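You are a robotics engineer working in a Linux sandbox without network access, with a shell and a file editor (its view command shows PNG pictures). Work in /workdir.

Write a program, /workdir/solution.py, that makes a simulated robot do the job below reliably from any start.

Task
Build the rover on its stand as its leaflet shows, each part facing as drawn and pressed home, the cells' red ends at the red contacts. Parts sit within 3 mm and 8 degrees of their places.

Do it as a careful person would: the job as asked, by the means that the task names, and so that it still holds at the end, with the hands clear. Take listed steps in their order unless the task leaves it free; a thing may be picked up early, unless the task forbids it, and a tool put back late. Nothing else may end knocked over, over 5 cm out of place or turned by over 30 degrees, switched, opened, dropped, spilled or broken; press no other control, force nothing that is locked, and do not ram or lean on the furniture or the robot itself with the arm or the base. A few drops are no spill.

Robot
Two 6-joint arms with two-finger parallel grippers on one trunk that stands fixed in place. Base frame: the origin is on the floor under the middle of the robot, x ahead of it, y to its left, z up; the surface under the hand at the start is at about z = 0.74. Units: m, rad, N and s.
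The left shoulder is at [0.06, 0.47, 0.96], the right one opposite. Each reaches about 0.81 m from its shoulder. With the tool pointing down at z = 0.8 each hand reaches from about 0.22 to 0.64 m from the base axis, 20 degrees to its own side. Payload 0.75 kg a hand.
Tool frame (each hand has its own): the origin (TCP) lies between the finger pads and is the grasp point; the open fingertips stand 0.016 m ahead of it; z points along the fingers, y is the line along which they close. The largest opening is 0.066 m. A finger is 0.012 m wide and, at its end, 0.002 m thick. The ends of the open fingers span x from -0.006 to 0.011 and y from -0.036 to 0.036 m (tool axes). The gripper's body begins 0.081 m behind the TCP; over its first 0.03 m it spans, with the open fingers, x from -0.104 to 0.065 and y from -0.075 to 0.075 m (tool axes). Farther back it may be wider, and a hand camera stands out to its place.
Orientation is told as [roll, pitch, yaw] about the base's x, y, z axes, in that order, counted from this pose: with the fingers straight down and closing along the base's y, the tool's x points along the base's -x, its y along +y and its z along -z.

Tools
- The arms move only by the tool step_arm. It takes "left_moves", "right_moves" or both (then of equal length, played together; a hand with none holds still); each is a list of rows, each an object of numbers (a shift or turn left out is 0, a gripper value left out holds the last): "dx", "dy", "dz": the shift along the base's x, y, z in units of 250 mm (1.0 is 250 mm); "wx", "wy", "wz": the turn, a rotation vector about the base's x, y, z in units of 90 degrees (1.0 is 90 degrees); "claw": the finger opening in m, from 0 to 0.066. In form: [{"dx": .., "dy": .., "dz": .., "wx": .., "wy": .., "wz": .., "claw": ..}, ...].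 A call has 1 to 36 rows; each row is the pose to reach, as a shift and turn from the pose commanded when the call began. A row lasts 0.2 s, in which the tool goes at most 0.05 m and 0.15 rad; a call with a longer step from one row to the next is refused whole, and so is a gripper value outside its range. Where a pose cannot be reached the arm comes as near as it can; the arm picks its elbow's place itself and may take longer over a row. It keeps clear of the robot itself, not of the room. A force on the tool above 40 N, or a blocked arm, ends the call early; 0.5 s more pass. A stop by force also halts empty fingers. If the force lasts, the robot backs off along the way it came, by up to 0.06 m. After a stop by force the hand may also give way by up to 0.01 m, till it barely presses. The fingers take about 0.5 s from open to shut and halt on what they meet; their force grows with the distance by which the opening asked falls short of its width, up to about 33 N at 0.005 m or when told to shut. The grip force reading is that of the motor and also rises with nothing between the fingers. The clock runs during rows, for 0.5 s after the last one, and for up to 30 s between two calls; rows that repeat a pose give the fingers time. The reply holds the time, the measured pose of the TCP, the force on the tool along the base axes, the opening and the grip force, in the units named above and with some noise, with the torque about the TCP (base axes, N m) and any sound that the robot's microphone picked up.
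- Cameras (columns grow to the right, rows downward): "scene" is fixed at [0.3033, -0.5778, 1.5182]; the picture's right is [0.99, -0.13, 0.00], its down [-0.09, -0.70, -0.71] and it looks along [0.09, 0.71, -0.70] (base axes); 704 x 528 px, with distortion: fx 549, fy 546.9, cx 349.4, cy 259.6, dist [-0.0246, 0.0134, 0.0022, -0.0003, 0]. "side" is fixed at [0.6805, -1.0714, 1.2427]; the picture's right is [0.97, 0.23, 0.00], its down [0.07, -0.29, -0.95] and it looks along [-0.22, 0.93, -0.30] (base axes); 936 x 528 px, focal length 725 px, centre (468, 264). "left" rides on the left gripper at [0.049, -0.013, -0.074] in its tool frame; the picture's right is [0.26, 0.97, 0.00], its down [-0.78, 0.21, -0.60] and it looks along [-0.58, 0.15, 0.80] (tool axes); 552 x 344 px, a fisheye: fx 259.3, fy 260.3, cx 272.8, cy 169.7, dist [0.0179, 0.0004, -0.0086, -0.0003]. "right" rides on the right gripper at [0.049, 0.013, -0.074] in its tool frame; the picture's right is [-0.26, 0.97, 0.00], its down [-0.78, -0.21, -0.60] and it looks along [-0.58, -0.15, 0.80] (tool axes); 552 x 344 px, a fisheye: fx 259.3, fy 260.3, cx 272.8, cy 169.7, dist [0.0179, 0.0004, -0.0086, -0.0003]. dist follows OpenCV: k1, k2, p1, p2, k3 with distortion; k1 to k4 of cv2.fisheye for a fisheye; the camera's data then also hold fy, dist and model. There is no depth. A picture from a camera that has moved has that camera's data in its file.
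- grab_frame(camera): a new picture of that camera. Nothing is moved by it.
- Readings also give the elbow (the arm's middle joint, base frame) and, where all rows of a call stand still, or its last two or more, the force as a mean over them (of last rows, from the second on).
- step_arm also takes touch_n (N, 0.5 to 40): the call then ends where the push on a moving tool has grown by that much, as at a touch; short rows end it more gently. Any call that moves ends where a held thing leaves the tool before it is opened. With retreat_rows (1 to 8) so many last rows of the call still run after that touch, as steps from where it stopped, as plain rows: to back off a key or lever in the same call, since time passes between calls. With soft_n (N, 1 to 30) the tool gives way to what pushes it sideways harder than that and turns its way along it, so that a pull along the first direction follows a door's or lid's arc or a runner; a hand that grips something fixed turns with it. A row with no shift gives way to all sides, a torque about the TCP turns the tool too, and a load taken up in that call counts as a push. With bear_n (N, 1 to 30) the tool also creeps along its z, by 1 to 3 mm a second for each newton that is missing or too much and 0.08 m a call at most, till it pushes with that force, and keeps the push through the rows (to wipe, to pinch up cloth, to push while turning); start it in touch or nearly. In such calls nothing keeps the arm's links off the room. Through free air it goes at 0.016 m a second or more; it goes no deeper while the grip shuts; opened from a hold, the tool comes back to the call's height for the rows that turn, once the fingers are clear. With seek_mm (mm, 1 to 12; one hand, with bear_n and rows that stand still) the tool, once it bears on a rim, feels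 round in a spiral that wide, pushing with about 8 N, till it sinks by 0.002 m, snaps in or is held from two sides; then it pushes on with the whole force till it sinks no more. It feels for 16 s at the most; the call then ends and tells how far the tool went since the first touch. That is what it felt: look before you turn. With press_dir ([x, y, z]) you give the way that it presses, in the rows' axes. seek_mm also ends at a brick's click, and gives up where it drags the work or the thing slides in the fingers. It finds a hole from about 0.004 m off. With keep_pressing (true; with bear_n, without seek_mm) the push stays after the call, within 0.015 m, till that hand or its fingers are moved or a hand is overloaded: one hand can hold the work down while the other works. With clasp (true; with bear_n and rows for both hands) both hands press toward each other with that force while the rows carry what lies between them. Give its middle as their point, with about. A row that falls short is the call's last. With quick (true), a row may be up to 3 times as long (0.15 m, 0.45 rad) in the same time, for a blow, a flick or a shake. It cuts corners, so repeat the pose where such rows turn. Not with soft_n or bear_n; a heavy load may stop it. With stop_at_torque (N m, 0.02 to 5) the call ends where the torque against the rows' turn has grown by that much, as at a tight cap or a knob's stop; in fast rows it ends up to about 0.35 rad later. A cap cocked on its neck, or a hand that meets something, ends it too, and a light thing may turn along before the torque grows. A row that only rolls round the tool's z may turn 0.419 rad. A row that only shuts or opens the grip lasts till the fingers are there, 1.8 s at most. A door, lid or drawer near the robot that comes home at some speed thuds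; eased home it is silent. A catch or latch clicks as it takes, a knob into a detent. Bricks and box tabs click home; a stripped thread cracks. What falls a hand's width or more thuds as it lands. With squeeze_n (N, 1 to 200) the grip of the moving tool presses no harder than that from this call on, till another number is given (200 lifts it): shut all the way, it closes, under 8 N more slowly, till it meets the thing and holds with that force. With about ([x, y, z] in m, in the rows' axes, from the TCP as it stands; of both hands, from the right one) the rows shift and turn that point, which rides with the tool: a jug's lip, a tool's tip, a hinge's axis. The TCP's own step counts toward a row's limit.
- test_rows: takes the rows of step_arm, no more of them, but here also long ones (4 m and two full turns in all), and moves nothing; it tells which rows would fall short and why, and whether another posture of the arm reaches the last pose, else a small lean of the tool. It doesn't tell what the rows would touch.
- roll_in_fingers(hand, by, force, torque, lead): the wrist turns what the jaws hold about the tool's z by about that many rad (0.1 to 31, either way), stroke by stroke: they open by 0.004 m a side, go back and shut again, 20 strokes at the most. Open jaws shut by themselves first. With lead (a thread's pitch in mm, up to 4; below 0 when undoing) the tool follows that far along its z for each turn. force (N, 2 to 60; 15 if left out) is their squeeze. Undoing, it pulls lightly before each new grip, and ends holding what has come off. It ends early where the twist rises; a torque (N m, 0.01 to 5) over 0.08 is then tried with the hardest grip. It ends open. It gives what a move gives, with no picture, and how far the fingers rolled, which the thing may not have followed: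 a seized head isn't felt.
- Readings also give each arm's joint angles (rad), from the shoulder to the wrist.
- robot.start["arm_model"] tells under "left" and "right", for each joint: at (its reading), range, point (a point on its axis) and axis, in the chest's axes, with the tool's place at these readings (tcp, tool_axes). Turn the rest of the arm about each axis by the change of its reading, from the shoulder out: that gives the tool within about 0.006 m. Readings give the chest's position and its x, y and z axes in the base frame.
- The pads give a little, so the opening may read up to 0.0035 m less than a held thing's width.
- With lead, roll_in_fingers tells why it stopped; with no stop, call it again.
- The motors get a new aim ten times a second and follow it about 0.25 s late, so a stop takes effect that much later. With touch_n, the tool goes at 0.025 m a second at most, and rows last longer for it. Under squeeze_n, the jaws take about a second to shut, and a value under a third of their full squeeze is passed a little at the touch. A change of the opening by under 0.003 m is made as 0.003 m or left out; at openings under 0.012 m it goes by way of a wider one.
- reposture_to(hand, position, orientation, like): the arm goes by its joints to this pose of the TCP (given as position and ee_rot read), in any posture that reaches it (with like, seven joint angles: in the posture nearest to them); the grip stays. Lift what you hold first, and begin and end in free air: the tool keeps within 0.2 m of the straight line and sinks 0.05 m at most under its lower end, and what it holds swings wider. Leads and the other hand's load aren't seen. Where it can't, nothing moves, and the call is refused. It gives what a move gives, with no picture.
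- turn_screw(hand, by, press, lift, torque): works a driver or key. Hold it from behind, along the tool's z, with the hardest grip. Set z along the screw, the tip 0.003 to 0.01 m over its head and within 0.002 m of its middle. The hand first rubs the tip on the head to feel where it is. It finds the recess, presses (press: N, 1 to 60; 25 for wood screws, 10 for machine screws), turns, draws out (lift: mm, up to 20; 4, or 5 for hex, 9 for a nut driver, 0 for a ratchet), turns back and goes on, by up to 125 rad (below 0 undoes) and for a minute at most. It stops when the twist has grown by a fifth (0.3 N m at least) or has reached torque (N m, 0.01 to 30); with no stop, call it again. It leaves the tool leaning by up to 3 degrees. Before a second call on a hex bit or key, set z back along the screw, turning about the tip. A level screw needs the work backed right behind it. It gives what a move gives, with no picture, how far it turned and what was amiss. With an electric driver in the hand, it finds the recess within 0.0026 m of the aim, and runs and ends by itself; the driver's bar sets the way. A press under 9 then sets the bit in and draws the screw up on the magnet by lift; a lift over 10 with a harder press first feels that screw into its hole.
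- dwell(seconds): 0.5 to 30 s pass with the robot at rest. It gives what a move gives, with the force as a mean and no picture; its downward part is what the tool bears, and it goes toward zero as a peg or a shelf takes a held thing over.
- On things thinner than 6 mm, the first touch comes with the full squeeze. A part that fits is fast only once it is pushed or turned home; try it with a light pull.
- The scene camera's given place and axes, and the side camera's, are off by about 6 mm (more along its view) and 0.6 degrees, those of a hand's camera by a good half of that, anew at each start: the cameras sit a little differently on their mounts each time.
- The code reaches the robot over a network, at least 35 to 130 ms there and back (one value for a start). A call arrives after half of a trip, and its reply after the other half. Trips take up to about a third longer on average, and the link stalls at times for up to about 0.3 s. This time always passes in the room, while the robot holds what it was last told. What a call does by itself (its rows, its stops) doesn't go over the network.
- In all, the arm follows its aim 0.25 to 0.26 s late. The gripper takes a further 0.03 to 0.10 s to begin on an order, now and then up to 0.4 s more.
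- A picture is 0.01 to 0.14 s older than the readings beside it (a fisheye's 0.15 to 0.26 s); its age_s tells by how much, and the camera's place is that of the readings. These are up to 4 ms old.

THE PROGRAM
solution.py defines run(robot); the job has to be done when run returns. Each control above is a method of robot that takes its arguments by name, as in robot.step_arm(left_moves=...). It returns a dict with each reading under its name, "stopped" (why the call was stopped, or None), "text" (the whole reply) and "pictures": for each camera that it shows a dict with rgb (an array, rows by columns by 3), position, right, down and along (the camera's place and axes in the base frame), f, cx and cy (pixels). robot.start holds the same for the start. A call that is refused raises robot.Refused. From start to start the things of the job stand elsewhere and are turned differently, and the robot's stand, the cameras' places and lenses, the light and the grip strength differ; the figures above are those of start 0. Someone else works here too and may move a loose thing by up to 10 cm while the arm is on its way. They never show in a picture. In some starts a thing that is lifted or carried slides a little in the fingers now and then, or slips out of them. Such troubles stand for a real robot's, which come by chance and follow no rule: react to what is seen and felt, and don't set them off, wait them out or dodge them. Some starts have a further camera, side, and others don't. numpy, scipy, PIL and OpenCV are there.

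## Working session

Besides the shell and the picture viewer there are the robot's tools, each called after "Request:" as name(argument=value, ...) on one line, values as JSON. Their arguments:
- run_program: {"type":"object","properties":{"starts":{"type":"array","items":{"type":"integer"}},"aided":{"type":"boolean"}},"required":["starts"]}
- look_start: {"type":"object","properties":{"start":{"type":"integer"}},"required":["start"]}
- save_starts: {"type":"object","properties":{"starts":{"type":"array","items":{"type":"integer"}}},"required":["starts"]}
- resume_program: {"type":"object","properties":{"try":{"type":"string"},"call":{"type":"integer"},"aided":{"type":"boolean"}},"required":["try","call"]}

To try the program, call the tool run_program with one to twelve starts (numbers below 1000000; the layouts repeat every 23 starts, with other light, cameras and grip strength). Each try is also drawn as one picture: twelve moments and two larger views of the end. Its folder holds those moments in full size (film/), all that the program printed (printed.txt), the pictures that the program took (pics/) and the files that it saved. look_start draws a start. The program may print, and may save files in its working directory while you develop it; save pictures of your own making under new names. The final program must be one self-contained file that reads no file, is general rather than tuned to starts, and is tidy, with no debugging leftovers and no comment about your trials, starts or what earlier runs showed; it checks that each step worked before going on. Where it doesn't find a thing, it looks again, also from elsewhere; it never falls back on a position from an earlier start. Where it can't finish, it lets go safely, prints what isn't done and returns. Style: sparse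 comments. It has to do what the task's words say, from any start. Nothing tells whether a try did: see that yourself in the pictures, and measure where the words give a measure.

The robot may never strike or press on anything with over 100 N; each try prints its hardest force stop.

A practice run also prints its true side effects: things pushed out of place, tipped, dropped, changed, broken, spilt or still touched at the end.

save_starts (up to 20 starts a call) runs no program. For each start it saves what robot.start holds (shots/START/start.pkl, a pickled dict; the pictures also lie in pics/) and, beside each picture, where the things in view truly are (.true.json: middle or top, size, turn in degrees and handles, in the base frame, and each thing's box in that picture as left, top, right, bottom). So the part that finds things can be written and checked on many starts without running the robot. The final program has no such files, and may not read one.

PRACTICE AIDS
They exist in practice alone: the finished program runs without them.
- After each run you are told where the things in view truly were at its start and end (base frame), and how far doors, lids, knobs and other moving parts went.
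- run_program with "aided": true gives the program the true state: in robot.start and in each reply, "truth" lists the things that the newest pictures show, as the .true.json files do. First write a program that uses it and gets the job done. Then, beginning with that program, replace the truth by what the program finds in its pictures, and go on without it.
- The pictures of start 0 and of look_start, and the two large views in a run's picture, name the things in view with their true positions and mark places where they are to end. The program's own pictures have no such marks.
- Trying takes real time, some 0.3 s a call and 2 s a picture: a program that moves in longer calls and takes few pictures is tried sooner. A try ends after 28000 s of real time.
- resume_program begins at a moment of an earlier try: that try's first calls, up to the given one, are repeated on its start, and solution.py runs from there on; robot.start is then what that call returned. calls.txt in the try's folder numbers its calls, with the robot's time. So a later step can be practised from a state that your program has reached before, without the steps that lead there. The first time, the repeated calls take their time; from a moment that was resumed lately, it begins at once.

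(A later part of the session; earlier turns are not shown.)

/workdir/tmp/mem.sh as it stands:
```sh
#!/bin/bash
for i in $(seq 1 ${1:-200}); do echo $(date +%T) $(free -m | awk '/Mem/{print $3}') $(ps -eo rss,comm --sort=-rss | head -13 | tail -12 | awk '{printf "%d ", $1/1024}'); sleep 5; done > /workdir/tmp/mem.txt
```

```bash
cd /workdir && sed -n '1p;20p;40p;100p' tmp/mem.txt; sort -k2 -n tmp/mem.txt | tail -2; pkill -f mem.sh; for r in 1 17 22; do echo == $r; grep " X" runs/017_start$r/dbg.txt | sed -E 's/^ *[0-9]+ c[0-9]+ p[0-9]+ X//; s/ +/ /g; s/array//' | head -48 | cut -c1-125; done
```

```text
== 1
 0 B (0, 0) touch [0.3 2.7 7.2] push 5.3 [-0.2 0.2 5.7] [-1.8 34.9 19.4 3.1 2.5 0.1]
 seen [-0.1 2.8 6.7 1.3 2.6 1. ] (([527., -46., 813.]), -90.0, 3)
 0 B (0, 0) lean 0.0 [0.5 2.8 7. ] push 5.9 [0.1 0.2 6.3] [-0.7 38.9 22. 3.9 3.1 0.3]
 0 B (0, 0) lean 0.0 [0.9 3. 6.9] push 6.3 [ 0.1 -0.2 6.7] [ 0.9 42.3 23.8 4.8 3.8 0.2]
 0 B (0, 0) lean 1.5 [0.6 2.7 6.9] push 7.0 [-0.3 -1.4 7.4] [ 5.8 44.9 23. 4.9 1.2 -0.9]
 0 B (0, 0) lean 2.5 [0.8 0.4 5.7] push 3.4 [-2.5 -2.2 3.8] [-0.2 20. 5.1 0.9 -3.3 -0.3]
 0 B (0, 0) lean 3.5 [-0.1 -1.3 0.1] push 7.4 [4.3 4.1 7.8] [-1.2 58. 44.6 7.7 15.6 -0.4]
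 END B (0, 0) 0.1 [-0.2 -0.7 -0.5 0.3 2. -0.6] (([527., -50., 806.]), -91.0, 4)
== 17
 0 B (0, 0) touch [0.4 1.7 3.9] push 5.5 [-3.5 -3.8 5.8] [ 1.3 31.9 11.4 -2.3 -6.1 0.2]
 seen [ 0.3 0.1 3.8 -4.5 -0.3 0.9] (([527., 1., 810.]), -91.0, 4)
 END B (0, 0) 3.9 [ 0.3 0.3 3.7 -3.7 -0.1 0.8] (([527., 1., 810.]), -91.0, 4)
 0 B (0, 0) eased [0.4 1.7 3.9] push 5.9 [2.3 0.4 6.2] [ 8.7 42. 24.4 -2.1 6. -0.3]
 1 A (0, 0) touch [-0. 0.7 4.1] push 7.2 [-2.5 -3. 7. ] [ 2.3 41.4 18.2 -3.6 -3.1 0.1]
 seen [-0.1 -0.4 4. -4.4 1.2 -0.5] (([527., 1., 810.]), -92.0, 4)
 END A (0, 0) 4.1 [-0. -0.1 4. -3.5 1. -0.3] (([527., 1., 810.]), -92.0, 4)
 1 A (0, 0) eased [-0.1 0.6 4.4] push 3.4 [4.4 2.9 3.2] [ 6.4 27.9 21.4 -1.4 11.6 0.7]
 ! the arm was stopped
== 22
 0 B (0, 0) touch [0.5 1.1 6.2] push 5.1 [-2.6 -1.5 6.4] [-3.5 34.7 13.4 2.3 -3.1 0.1]
 seen [ 0. 1. 6. -0.3 2.2 1.1] (([528., -47., 812.]), -88.0, 1)
 0 B (0, 0) lean 0.0 [0.6 0.9 6.1] push 7.0 [-0.9 -1.2 8.3] [ 1.5 50.5 25.9 6.1 1.7 -0.2]
 0 B (0, 0) lean 0.0 [0.8 0.6 6. ] push 6.3 [0.8 0. 7.6] [ 3.5 47.6 27.6 7. 3.3 -0. ]
 0 B (0, 0) lean 1.5 [ 0.6 -1.2 3.5] push 7.1 [ 0. -0.3 8.4] [ 1. 52.9 29.7 7.3 3.9 -0.1]
 END B (0, 0) 3.5 [-0.4 -0.8 3.2 -1.9 3.7 0.3] (([528., -49., 809.]), -88.0, 1)
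 0 B (0, 0) eased [ 0.5 -0.7 3.5] push -0.5 [-0.3 0.1 0.8] [-2.4 5.9 3.6 0.4 1.6 0.1]
 1 A (0, 0) touch [0.7 1.2 5.4] push 8.9 [-2.9 -2.2 10.6] [-1.1 59.7 25.9 6.2 -3.3 0.2]
 seen [ 0.2 1. 5.1 -0.2 2.7 1. ] (([528., -48., 811.]), -89.0, 1)
 1 A (0, 0) wiggle [0.9 1.2 5.3] push 3.9 [-4.8 -7.1 5.6] [ 13.2 22.4 -4.7 3.2 -14.9 0.6]
 1 A (0, 0) wiggle [2.9 1.6 5.5] push 5.4 [-2.1 -1.7 7.1] [-0.5 39.4 16.3 4. -2.9 0.4]
 END A (0, 0) 5.5 [ 0.4 1.5 6.6 -0.4 1.1 0.3] (([529., -47., 812.]), -89.0, 9)
 1 A (0, 0) eased [2.9 1.6 5.4] push 2.9 [-0.2 -0.6 4.6] [ 2.5 25.9 12.6 3.6 -1.2 0.4]
 2 B (1, 0) touch [1.2 1.6 6.4] push 3.8 [-1.4 -2.6 4.4] [ 6.1 24.4 8.4 3.5 -3.1 -0.2]
 seen [ 1.1 1.5 6.7 -0.1 -0.7 0.1] (([529., -47., 812.]), -89.0, 8)
 2 B (1, 0) lean 0.0 [1.6 1.1 5.9] push 8.6 [-2. 0.5 9.2] [-10.2 55.1 28.8 4.1 2.3 -0.3]
 2 B (1, 0) lean 0.0 [1.4 0.5 5.5] push 4.4 [-0.2 -1.4 5. ] [ 5.7 30.8 15.5 5.1 0.2 -0.4]
 2 B (1, 0) lean 1.5 [ 1.3 -0.7 3. ] push 8.6 [-1.5 -2.4 9.2] [ 4.3 54.1 25.1 7.8 -1. 0.4]
 END B (1, 0) 3.0 [ 3.2 -0.9 2.1 -1. 0.3 -0.2] (([529., -49., 809.]), -89.0, 8)
 2 B (1, 0) eased [ 1.3 -0.4 2.9] push 4.6 [1.3 1.9 5.2] [-2.8 34.1 23. 5. 4.7 0.1]
 3 A (1, 0) touch [1.8 2.5 6.9] push 5.7 [-2.7 -1.2 7.1] [-6.4 41. 18. 3.4 -0.2 0.2]
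 seen [0.8 2.6 7.2 0.4 0. 0.7] (([529., -47., 813.]), -89.0, 5)
 3 A (1, 0) wiggle [1.6 2. 6.9] push 6.2 [1.8 2.9 7.6] [-6.3 52.5 37.1 7.7 9.6 -0.3]
 3 A (1, 0) wiggle [1.2 1. 4.4] push 4.2 [-4.9 -5.4 5.6] [ 4.4 24.8 -0.9 1.8 -10.5 0.5]
 END A (1, 0) 4.4 [ 0.9 0.8 4.4 -0.2 -0. 0.6] (([529., -48., 810.]), -89.0, 6)
 3 A (1, 0) eased [1. 0.5 4.4] push -0.2 [-1.8 -0.1 1.2] [-7.6 6. 1. -1.6 0.2 -0. ]
 4 B (-1, 0) touch [0.7 1.3 5.9] push 5.5 [1.4 1.4 6.8] [-0.2 44.5 29.3 6.2 5.2 -0.5]
 seen [ 0.9 1.2 6.1 -0.2 -1.4 -0.1] (([528., -48., 812.]), -88.0, 5)
 4 B (-1, 0) lean 0.0 [0.7 1.2 5.9] push 2.9 [1.7 1.3 4.2] [ 0.9 29.6 21.5 5.3 5.2 -0.2]
 4 B (-1, 0) lean 0.0 [0.7 1.1 5.9] push 6.8 [1.8 1.1 8.1] [ 2.7 52.3 33.7 8.1 5. -0.2]
 4 B (-1, 0) lean 1.5 [ 0.5 -0.8 6.2] push 1.4 [-1.1 -0.8 2.7] [-1.3 15.8 6.7 1.7 -0.2 0. ]
 4 B (-1, 0) lean 2.5 [ 0.7 -1.2 5. ] push 4.1 [1.2 1.7 5.4] [-2.7 36.9 25.6 5.6 5.9 -0.4]
 4 B (-1, 0) lean 3.5 [ 0.3 -1.2 4. ] push 6.1 [1.5 0.8 7.4] [ 2.4 48.8 31.4 8.1 5.1 -0.2]
 END B (-1, 0) 4.0 [ 0.8 -1.3 3.8 -1.6 -0.3 -1.1] (([528., -50., 810.]), -88.0, 6)
 4 B (-1, 0) eased [ 0.4 -0.8 3.9] push 0.4 [1.9 1.5 1.7] [ 1. 13.7 12.7 3.3 4. 0. ]
 5 A (-1, 0) touch [-0.5 0.8 6.7] push 3.9 [-0.5 -1.2 4.3] [ 4.2 24.6 11.3 3.9 -1.8 -0. ]
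 seen [-0.7 0.7 6.7 -0.4 -0.4 -0.2] (([527., -48., 812.]), -87.0, 6)
 5 A (-1, 0) wiggle [-0.2 0.8 6.2] push 6.2 [-0.7 -0.2 6.6] [-1.3 40. 21.5 4.4 1.2 -0.6]
 5 A (-1, 0) wiggle [0.9 0.7 5.7] push 8.1 [0.9 1.1 8.5] [-1.6 55.7 35.2 8.4 6.2 -0.1]
 END A (-1, 0) 5.7 [ 0.2 0.7 5.9 -0.5 -0.6 -0.3] (([528., -48., 811.]), -88.0, 7)
 5 A (-1, 0) eased [0.7 0.9 5.7] push 1.6 [-0.9 0.3 2. ] [-5.5 11.9 6. 0.9 1.1 0.4]
 6 B (0, 1) touch [0.1 1.3 6.6] push 4.6 [-1.7 -2.6 3.6] [ 5. 18.3 4.1 2.5 -4.4 0.2]
 seen [ 0.4 1.2 6.7 -0.2 -1.3 -0.3] (([528., -48., 812.]), -88.0, 6)
 6 B (0, 1) lean 0.0 [0.2 1.4 6.3] push 6.6 [-2.7 -1.5 5.6] [-3.8 30.5 11.2 2.3 -2.6 -0.1]
 6 B (0, 1) lean 0.0 [0.2 1.2 6.1] push 6.5 [-2.5 -3.1 5.5] [ 4. 29.2 8.5 2.5 -4.5 -0.4]
 6 B (0, 1) lean 1.5 [0.6 0.5 5.4] push 9.6 [-1.1 0.3 8.6] [-5.9 52.5 28.8 6.1 2.7 -0.1]
 6 B (0, 1) lean 2.5 [0.1 0.5 4.6] push 6.8 [-0.2 -0.3 5.8] [ 0.6 35.7 19.7 4.7 1.5 -0.3]
 6 B (0, 1) lean 3.5 [-0.1 -0.1 4.2] push 7.1 [0.2 1.5 6.1] [-5.9 38.8 24.5 4.8 4.3 0. ]sed: can't read tmp/mem.txt: No such file or directory
sort: cannot read: tmp/mem.txt: No such file or directory
```

```bash
cd /workdir && for r in 22 14 7 2; do echo == $r; grep -E " X +END" runs/017_start$r/dbg.txt | sed -E 's/.*END//; s/ +/ /g; s/\[.*//' | tr -d '\n' | sed 's/, /,/g'; echo; done; grep -h builtin runs/017_start22/dbg.txt | head -6 | cut -c1-330;  tail -22 runs/017_start11/dbg.txt | cut -c1-200
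```

```text
== 22
 B (0,0) 3.5  A (0,0) 5.5  B (1,0) 3.0  A (1,0) 4.4  B (-1,0) 4.0  A (-1,0) 5.7  B (0,1) 4.2  A (0,1) 5.4  B (0,-1) 5.4  A (0,-1) 4.5  B (0,0) 4.8  A (0,0) 5.3  D (0,0) 5.5  C (0,0) 5.5  D (1,0) 6.6  C (1,0) 0.4  D (-1,0) 5.8  C (-1,0) 5.2  D (0,1) 6.0  C (0,1) 3.5  D (0,-1) 5.2  C (0,-1) 6.0  D (0,0) 4.9  C (0,0) 6.8 
== 14
 B (0,0) 3.7  A (0,0) 5.4  B (1,0) 6.2  A (1,0) 6.3  B (-1,0) 4.3  A (-1,0) 4.9  B (0,1) 3.6  A (0,1) 7.1  B (0,-1) 3.4  A (0,-1) 4.6  B (0,0) 6.0  A (0,0) 2.4  D (0,0) 1.6  C (0,0) 1.7  D (1,0) 4.7  C (1,0) 3.1  D (-1,0) 6.4  C (-1,0) 6.0  D (0,1) 6.8  C (0,1) 4.6  D (0,-1) 3.9  C (0,-1) 2.8  D (0,0) 5.3  C (0,0) 8.0 
== 7
 B (0,0) 4.2  A (0,0) 4.7  B (1,0) 3.8  A (1,0) 5.0  B (-1,0) 5.3  A (-1,0) 4.4  B (0,1) 7.1  A (0,1) 5.6  B (0,-1) 4.2  A (0,-1) 5.2  B (0,0) 5.1  A (0,0) 5.8  D (0,0) 7.5  C (0,0) 5.6  D (1,0) 15.5  C (1,0) 6.9  D (-1,0) 20.4  C (-1,0) 5.4  C (0,1) 5.7  D (0,-1) 6.3  C (0,-1) 5.2  D (0,0) 7.7  C (0,0) 6.4 
== 2
 B (0,0) 4.1  A (0,0) 5.4  B (1,0) 3.0  A (1,0) 5.3  B (-1,0) 3.5  A (-1,0) 4.3  B (0,1) 3.7  A (0,1) 5.1  B (0,-1) 4.8  A (0,-1) 4.8  B (0,0) 4.3  A (0,0) 5.4  D (0,0) 6.1  C (0,0) 3.8  D (1,0) 5.4  C (1,0) 4.5  D (-1,0) 15.8  C (-1,0) 17.2  D (0,1) 17.0  C (0,1) 19.7  D (0,-1) 8.2  C (0,-1) 25.5  D (0,0) 25.9  C (0,0) 24.5 
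 576 c410 p112      builtin None 
 614 c431 p118      builtin None the right tool went since the first touch: [-0.0012, 0.0003, -0.0006]
 637 c450 p124      builtin None 
 667 c465 p130      builtin None the right tool went since the first touch: [-0.0053, 0.0161, -0.0048]
 698 c492 p138      builtin None 
 736 c513 p144      builtin None the right tool went since the first touch: [-0.0001, 0.0007, 0.0]
 157 c80 p27 identify fuse [-16. -36.  66.] [0. 0.] 3
 157 c80 p27 identify fuse [ 28. -36.  66.] [0. 0.] 3
 157 c80 p27 identify fuse [-64. -56.  92.] [-0.1 -0.1] 3
 157 c80 p27 identify fuse [-32. -52.  92.] [-0.1 -0.1] 3
 157 c80 p27 identify fuse [ 12. -20.  92.] [0. 0.] 3
 157 c80 p27 identify fuse [-12. -12.  66.] [0. 0.] 3
 188 c99 p36 identify fuse [ -4. -36.  66.] [0. 0.] 4
 188 c99 p36 identify fuse [ 28. -36.  66.] [0. 0.] 4
 188 c99 p36 identify fuse [-64. -56.  92.] [-0.1 -0.2] 4
 188 c99 p36 identify fuse [-28. -48.  92.] [0. 0.] 4
 188 c99 p36 identify fuse [-16. -16.  92.] [0. 0.] 4
 229 c118 p45 identify fuse [-16. -36.  66.] [0. 0.] 4
 229 c118 p45 identify fuse [ 20. -36.  66.] [-0.1 -0.1] 4
 229 c118 p45 identify fuse [-64. -56.  92.] [-0.2 -0.3] 4
 229 c118 p45 identify fuse [-36. -48.  92.] [-0.1 -0.1] 4
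 261 c137 p54 identify fuse [ -4. -36.  66.] [0. 0.] 3
 261 c137 p54 identify fuse [ 28. -36.  66.] [0. 0.] 3
 261 c137 p54 identify fuse [-32. -44.  92.] [ 0. -0.] 4
 299 c156 p63 identify fuse [ -4. -36.  66.] [-0.1 -0.1] 4
 299 c156 p63 identify fuse [ 28. -36.  66.] [-0. -0.] 4
 299 c156 p63 identify fuse [-32. -44.  92.] [-0.1 -0.1] 4
 299 c156 p63 GAVE UP fuse no fuse is in sight
```

```bash
cd /workdir && ls && wc -l src/*.py && cat src/e_arm.py
```

```text
BA.py
V.py
body.py
build.py
dev.py
lib.py
models_dev.py
pics
runs
shots
solution.py
src
start0
t_data.py
t_dev.py
t_fuse.py
t_joint.py
t_press.py
tmp
vdev.py
   262 src/a_geom.py
    21 src/a_zcolours.py
    72 src/b_kin.py
   173 src/c_models.py
   377 src/d_vis.py
   315 src/e_arm.py
   293 src/f_bench.py
   193 src/g_parts.py
   175 src/h_search.py
   200 src/i_plan.py
   384 src/j_build.py
  2465 total


# ---------------------------------------------------------------- arms

# Per joint: rad per N m of weight and of push, and the lag that friction causes without a load.
SAG = np.array([0, 2.6, 2.4, 10, 7, 15]) / 1000
GIVE = np.array([12, 3.4, 2.7, 11, 7, 20]) / 1000
PLAY = np.array([1.2, 3.5, 3, 2.3, 3.3, 2.5]) / 1000
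BIG = np.array([False, True, True, False, False, False])
PEDESTAL = np.array([170.0, 830.0])


def gravity_torque(chain, q):
    upper, fore, _, R, elbow, wrist = chain.links(q)
    J, tcp, torque = chain.jacobian(q), wrist + R[:, 2] * HAND_LENGTH, np.zeros(6)
    for mass, at, joints in ((0.8, chain.shoulder + upper @ (20, 0, 206), 2), (0.75, elbow + fore[:, 2] * 190, 3),
                             (0.12, wrist + R[:, 2] * 45, 5), (0.6, tcp + R @ (-24, 0, -90), 6)):
        weight = -9.81e-3 * mass * EZ
        torque[:joints] += (np.r_[weight, np.cross(at - tcp, weight)] @ J)[:joints]
    return torque


class Calibration:
    """Where the fingers truly are at given joint readings, learnt from pictures of the chassis."""

    LOCAL = np.array([0.04, 0.06, 0.06, 0.15, 0.15, 0.2]) * DEG
    SPAN = np.array([0.25, 0.25, 0.3, 0.5, 0.5, 0.7])
    PROBES = RANDOM.uniform((-0.4, 0.6, 0.45, -1.3, 0.5, -3), (1.2, 1.2, 1.3, 1.3, 1.9, 3), (50, 6))

    def __init__(self, chain):
        self.chain, self.offsets, self.drift, self.sightings = chain, np.zeros(6), np.zeros((16, 3)), []

    def features(self, q):
        """The nudges that each source of error, at its usual size, gives the tool."""
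        q = q + self.offsets
        upper, fore, _, R, _, wrist = self.chain.links(q)
        J, torque, nothing = self.chain.jacobian(q), gravity_torque(self.chain, q), np.zeros((3, 2))
        reach = wrist + R[:, 2] * HAND_LENGTH - self.chain.shoulder
        return np.hstack([
            J * np.array([1, 1.5, 2, 3, 3, 3]) * DEG,
            np.r_[np.diag([12.0, 12, 3]), np.zeros((3, 3))],
            np.array([np.r_[np.cross(e, reach), e] for e in (EX, EY)]).T * 0.3 * DEG,
            np.r_[np.c_[upper[:, 2], fore[:, 2]], nothing] * 2,
            np.r_[R, np.zeros((3, 3))] * 2,
            np.r_[nothing, R[:, :2]] * 0.5 * DEG,
            (J * torque)[:, 1:] * np.array([0.2, 0.5, 2, 2, 5]) * DEG,
            (J * np.tanh(torque / (1, 1, 1, 0.05, 0.05, 0.01)))[:, 3:] * 0.5 * DEG]), J * self.LOCAL

    def kinship(self, a, b):
        return np.exp(-0.5 * (((a[:, None] - b) / self.SPAN) ** 2).sum(2)).repeat(6, 0).repeat(6, 1)

    def add(self, q, T, info):
        self.sightings = self.sightings[:12] + self.sightings[12:][-70:] + [(q, T, info)]
        self.qs = np.array([q for q, _, _ in self.sightings])
        for again in (True, False):
            F, local = (np.vstack(x) for x in zip(*map(self.features, self.qs)))
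            covariance = F @ F.T + local @ local.T * self.kinship(self.qs, self.qs)
            errors = []
            for k, (q, T, info) in enumerate(self.sightings):
                rows = slice(6 * k, 6 * k + 6)
                covariance[rows, rows] += (np.linalg.inv(info + belief(50, 20)) + np.linalg.inv(belief(0.2, 0.08))
                                           + 0.3 * local[rows] @ local[rows].T)
                errors.append(between(self.chain.forward(q + self.offsets), T) + self.chain.jacobian(q + self.offsets) @ self.offsets)
            self.F, self.local, self.inverse = F, local, np.linalg.inv(covariance)
            self.weights = self.inverse @ np.concatenate(errors)
            if again:
                self.offsets = (F.T @ self.weights)[:6] * np.array([1, 1.5, 2, 3, 3, 3]) * DEG
        Ts = np.array([self.predict(q)[0] for q in self.PROBES])
        wrists = (self.chain.forward(self.PROBES + self.offsets) - Ts)[:, :3] @ (0, 0, -HAND_LENGTH, 1)
        self.drift = np.linalg.lstsq(Ts.reshape(-1, 16), wrists, rcond=None)[0]

    def rough(self, Ts):
        """The chain's joint angles for many tool poses, and the distance from shoulder to wrist."""
        return self.chain.solve(poses(Ts[..., :3, 3] + Ts.reshape(*Ts.shape[:-2], 16) @ self.drift, Ts[..., :3, :3]))

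    def predict(self, q):
        """The tool's pose and its covariance."""
        T, (F, local) = self.chain.forward(q + self.offsets), self.features(q)
        covariance = F @ F.T + 1.3 * local @ local.T
        if not self.sightings:
            return T, covariance
        shared = F @ self.F.T + local @ self.local.T * self.kinship(q[None], self.qs)
        step = shared @ self.weights - self.chain.jacobian(q + self.offsets) @ self.offsets
        return nudged(T, step), covariance - shared @ self.inverse @ shared.T


class Trouble(Exception):
    """A step didn't work."""


class Link:
    """The robot and its latest readings."""

    def __init__(self, robot):
        self.robot, self.reply, self.snaps = robot, robot.start, 0

    def listen(self, reply):
        self.snaps += any(line.startswith("heard") and "snap" in line for line in reply.get("text", "").splitlines())
        return reply

    def step(self, **arguments):
        self.reply = self.listen(self.robot.step_arm(**arguments))
        return self.reply

    def picture(self, camera):
        return Picture(self.listen(self.robot.grab_frame(camera=camera))["pictures"][camera])


class Arm:
    """q is the joint readings, aim the joint angles last commanded, tool the fingers' true pose."""

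    def __init__(self, link, name):
        self.link, self.name, self.side = link, name, -1 if name == "left" else 1
        start = link.reply
        shoulder = np.array(start["chest position"]) + np.array(start["arm_model"][name]["point"][1]) @ np.array(start["chest axes"])
        self.motors = Chain(self.side, shoulder * 1000)
        self.mount = nominal_mount(self.side)
        self.aim, self.idle = self.q - self.sag(self.q), self.force
        self.grey, self.load, self.shunned = None, None, []
        self.home = self.motors.solve(pose((300, -480 * self.side, 1010), TOOL_DOWN))[0]
        self.set_origin(pose())

    def set_origin(self, T):
        self.chain = Chain(self.side, apply(inv(T), self.motors.shoulder), -rotvec(T)[2])
        self.calibration = Calibration(self.chain)

    def reading(self, name):
        return np.array(self.link.reply[f"{self.name}_{name}"])

    @property
    def q(self):
        R = Rotation.from_euler("xyz", self.reading("ee_rot")).as_matrix() @ TOOL_DOWN
        return self.motors.solve(pose(self.reading("position") * 1000, R))[0]

    @property
    def gap(self):
        return float(self.reading("finger_gap")) * 1000

    @property
    def force(self):
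        return self.reading("ft_force")

    @property
    def tool(self):
        return self.calibration.predict(self.q)[0]

    @property
    def lag(self):
        return self.aim + self.sag(self.q) - self.q

    def sag(self, q):
        return SAG * gravity_torque(self.motors, q)

    def play(self, q):
        return PLAY + 0.58 * BIG * np.abs(self.sag(q))

    def push(self, way):
        return (self.idle - self.force) @ way

    def joints(self, T):
        q = self.calibration.rough(T)[0] - self.calibration.offsets
        for _ in range(3):
            J = self.chain.jacobian(q + self.calibration.offsets)
            q = q + np.clip(np.linalg.solve(J, between(self.calibration.predict(q)[0], T)), -0.1, 0.1)
        return q

    def jacobian(self, point):
        return lever(self.tool[:3, :3] @ point) @ self.chain.jacobian(self.q + self.calibration.offsets)

    def pedestal_room(self, q):
        """Room between the hand and the robot's own stand, as the robot reckons it."""
        Ts, (centres, radii, _) = self.motors.forward(q), hand_spheres(self.side)
        outside = centres[radii > 20] @ np.swapaxes(Ts[..., :3:2, :3], -1, -2) + Ts[..., None, :3:2, 3] - PEDESTAL
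        return (length(outside.clip(0)) - radii[radii > 20]).min(-1)

    def strain(self, Ts):
        """Rough joint readings for many tool poses, and how awkward each is; inf where out of reach."""
        true, reach = self.calibration.rough(Ts)
        q = true - self.calibration.offsets
        room = np.minimum(q - JOINT_RANGE[:, 0], JOINT_RANGE[:, 1] - q)
        room[..., 2] = np.minimum(room[..., 2], np.minimum(q[..., 2], true[..., 2]) - 0.46)
        room[..., 3] -= 0.5
        room[..., 4] = np.minimum(room[..., 4], q[..., 4] - 0.2)
        cost = (np.maximum(1 - room / (0.2, 0.1, 0.4, 0.6, 0.3, 0.3), 0) ** 2).sum(-1)
        ok = (room.min(-1) > 0.04) & (reach > 280)
        ok[ok] = self.pedestal_room(q[ok]) > 18
        return q, np.where(ok, cost, np.inf)

    def limb(self, q):
        """Spheres along the forearm."""
        *_, elbow, wrist = self.chain.links(q + self.calibration.offsets)
        return elbow[..., None, :] + (wrist - elbow)[..., None, :] * np.linspace(0, 0.8, 5)[:, None], np.full(5, 50.0)

    # ------------------------------------------------------------ free moves

    def send(self, aims, claw=None):
        """Commands joint angles row by row; False if that was cut short."""
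        while len(aims):
            count = 20 if len(aims) > 22 else len(aims)
            start, rows = self.motors.forward(self.aim), []
            for aim in self.motors.forward(aims[:count]):
                step = between(start, aim) / (250, 250, 250, np.pi / 2, np.pi / 2, np.pi / 2)
                rows.append(dict(zip(("dx", "dy", "dz", "wx", "wy", "wz"), step.tolist())))
                if claw is not None:
                    rows[-1]["claw"] = float(np.clip(claw, 0, 66)) / 1000
            reply = self.link.step(**{f"{self.name}_moves": rows})
            if reply["stopped"] or "out of reach" in reply["text"]:
                self.aim = self.q
                return False
            self.aim, aims = aims[count - 1], aims[count:]
        return True

    def grip(self, claw):
        self.send([self.aim] * 3, claw)

    def spaced(self, path, pace):
        """Joint angles for the rows along a path, eased at both ends."""
        fine = np.vstack([np.linspace(a, b, int(np.abs(b - a).max() / 0.02) + 2) for a, b in zip(path, path[1:])])
        Ts = self.motors.forward(fine)
        turn = np.linalg.norm(np.diff(Ts[:, :3, :3], axis=0), axis=(1, 2)) / np.sqrt(2)
        shift = np.linalg.norm(np.diff(Ts[:, :3, 3], axis=0), axis=1)
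        way = np.r_[0, np.cumsum(np.max([shift / 45, turn / 0.14, np.abs(np.diff(fine, axis=0)).max(1) / 0.2], 0) / pace + 1e-9)]
        n = int(np.ceil(way[-1] + (1 if way[-1] > 1 else 0)))
        strides = np.r_[0.5, np.ones(n - 2), 0.5] if n > 1 else np.ones(1)
        marks = np.cumsum(strides) / strides.sum() * way[-1]
        return np.stack([np.interp(marks, way, column) for column in fine.T], 1)

    def follow(self, path, pace=1.0, claw=None):
        """Runs through joint waypoints, allowing for sag and friction; False if that was cut short."""
        begin = anchor = self.q
        aims, sense = [self.aim], np.clip(self.lag / self.play(begin), -1, 1)
        for q in self.spaced([begin, *path], pace):
            moved = np.abs(q - anchor) > 0.001
            sense, anchor = np.where(moved, np.sign(q - anchor), sense), np.where(moved, q, anchor)
            aim = q - self.sag(q) + sense * self.play(q)
            pieces = int(max(np.array(apart(*self.motors.forward([aims[-1], aim]))) / (47, 0.143))) + 1
            aims += list(np.linspace(aims[-1], aim, pieces + 1)[1:])
        if not self.send(aims[1:] + aims[-1:], claw):
            return False
        # A lag that friction can't explain means that the command isn't where it was thought to be.
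        play, lag = self.play(self.q), self.lag
        likely = lag - 0.3 * (lag - sense * play) * (sense * (self.q - begin) > 0.05)
        self.aim, self.idle = self.aim + np.clip(likely, -play - 0.006, play + 0.006) - lag, self.force
        return True

    def glide(self, T, pace=0.5, claw=None):
        """Goes to a tool pose in a straight line."""
        now = self.tool
        step = between(now, T)
        count = int(np.linalg.norm(step[:3]) / 20) + 1
        return self.follow([self.joints(nudged(now, step * k / count)) for k in range(1, count + 1)], pace, claw)

    # ------------------------------------------------------------ fine moves

    def turns(self, step, point, free):
        """Changes of the free joints that come nearest to nudging a point of the tool by a step."""
        weights, change = np.array([1, 1, 1, 30, 30, 30.0]), np.zeros(6)
        change[free] = np.linalg.lstsq(weights[:, None] * self.jacobian(point)[:, free], weights * step, rcond=None)[0]
        return change

    def shift(self, step, point):
        """Nudges a point of the tool; the big joints stick when they turn back, so they are spared small turns."""
        change, lag = self.turns(step, point, PLAY > 0), self.lag
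        change = self.turns(step, point, ~(BIG & (change * lag < 0) & (np.abs(change) < 0.004)))
        change *= min(1, 0.03 / (np.abs(change).max() + 1e-9))
        sense = np.sign(change) * (np.abs(change) > 0.001)
        self.inch(change + sense * np.maximum(0.7 * self.play(self.q) - sense * lag, 0))

    def inch(self, *changes):
        if not self.send([self.aim + change for change in changes + changes[-1:]]):
            raise Trouble("the arm was stopped")

    def creep(self, T, point, way, short=0.0):
        """Steers a point of the tool along a way to its place at pose T, or to a touch; gives the distance left.

        Where it would get within the distance short of that place while off its line, it first corrects that."""
        before, stride, waited = np.inf, 0, 0
        for _ in range(40):
            error = between(self.tool @ pose(point), T @ pose(point))
            left = error[:3] @ way
            aside = error[:3] - left * way
            stalled = before - left < 0.35 * stride and stride > 1
            if 1.2 < before - left < np.inf and left > short + 1:
                self.idle = self.force
            dbg_step(self, left, aside, error[3:], way)
            if left < 0.5 or self.push(way) > (3.5 if stalled else 10):
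                break
            stride = min(left, np.clip(left - short - 1, 2, 4))
            if left - stride < short < left - 0.3 and length(aside) > 0.7 and waited < 4:
                stride, waited = 0.3, waited + 1
            before = left
            self.shift(np.r_[(0.8 if left > short - 1.5 else 0.3) * aside + stride * way, 0.6 * error[3:]], point)
        return left

    def bear(self, force, point, way):
        """Takes one step toward pushing with that force along a way, and with none across it."""
        error = force * way + self.force - self.idle
        along = error @ way
        aside = error - along * way
        change = np.clip(along, -9, 6) * way + 0.4 * unit(aside) * np.clip(length(aside) - 3, 0, 6)
        change = GIVE * (change @ self.jacobian(point)[:3]) / 1000
        self.inch(change / 2, change)

    def ease(self, point, way):
        for _ in range(6):
            if self.push(way) < 2.5:
                break
            self.bear(-1, point, way)

    def wiggle(self, radius, point, way):
        """Rubs a point of the tool once round a circle across a way."""
        across = swing(EZ, way)[:, :2]
        u, v = (self.turns(np.r_[direction, 0, 0, 0], point, ~BIG).clip(-0.008, 0.008) for direction in across.T)
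        angles = np.arange(10) * 40 * DEG + RANDOM.uniform(0, 7)
        self.inch(*(radius * (u * np.cos(a) + v * np.sin(a)) for a in angles), np.zeros(6))
```

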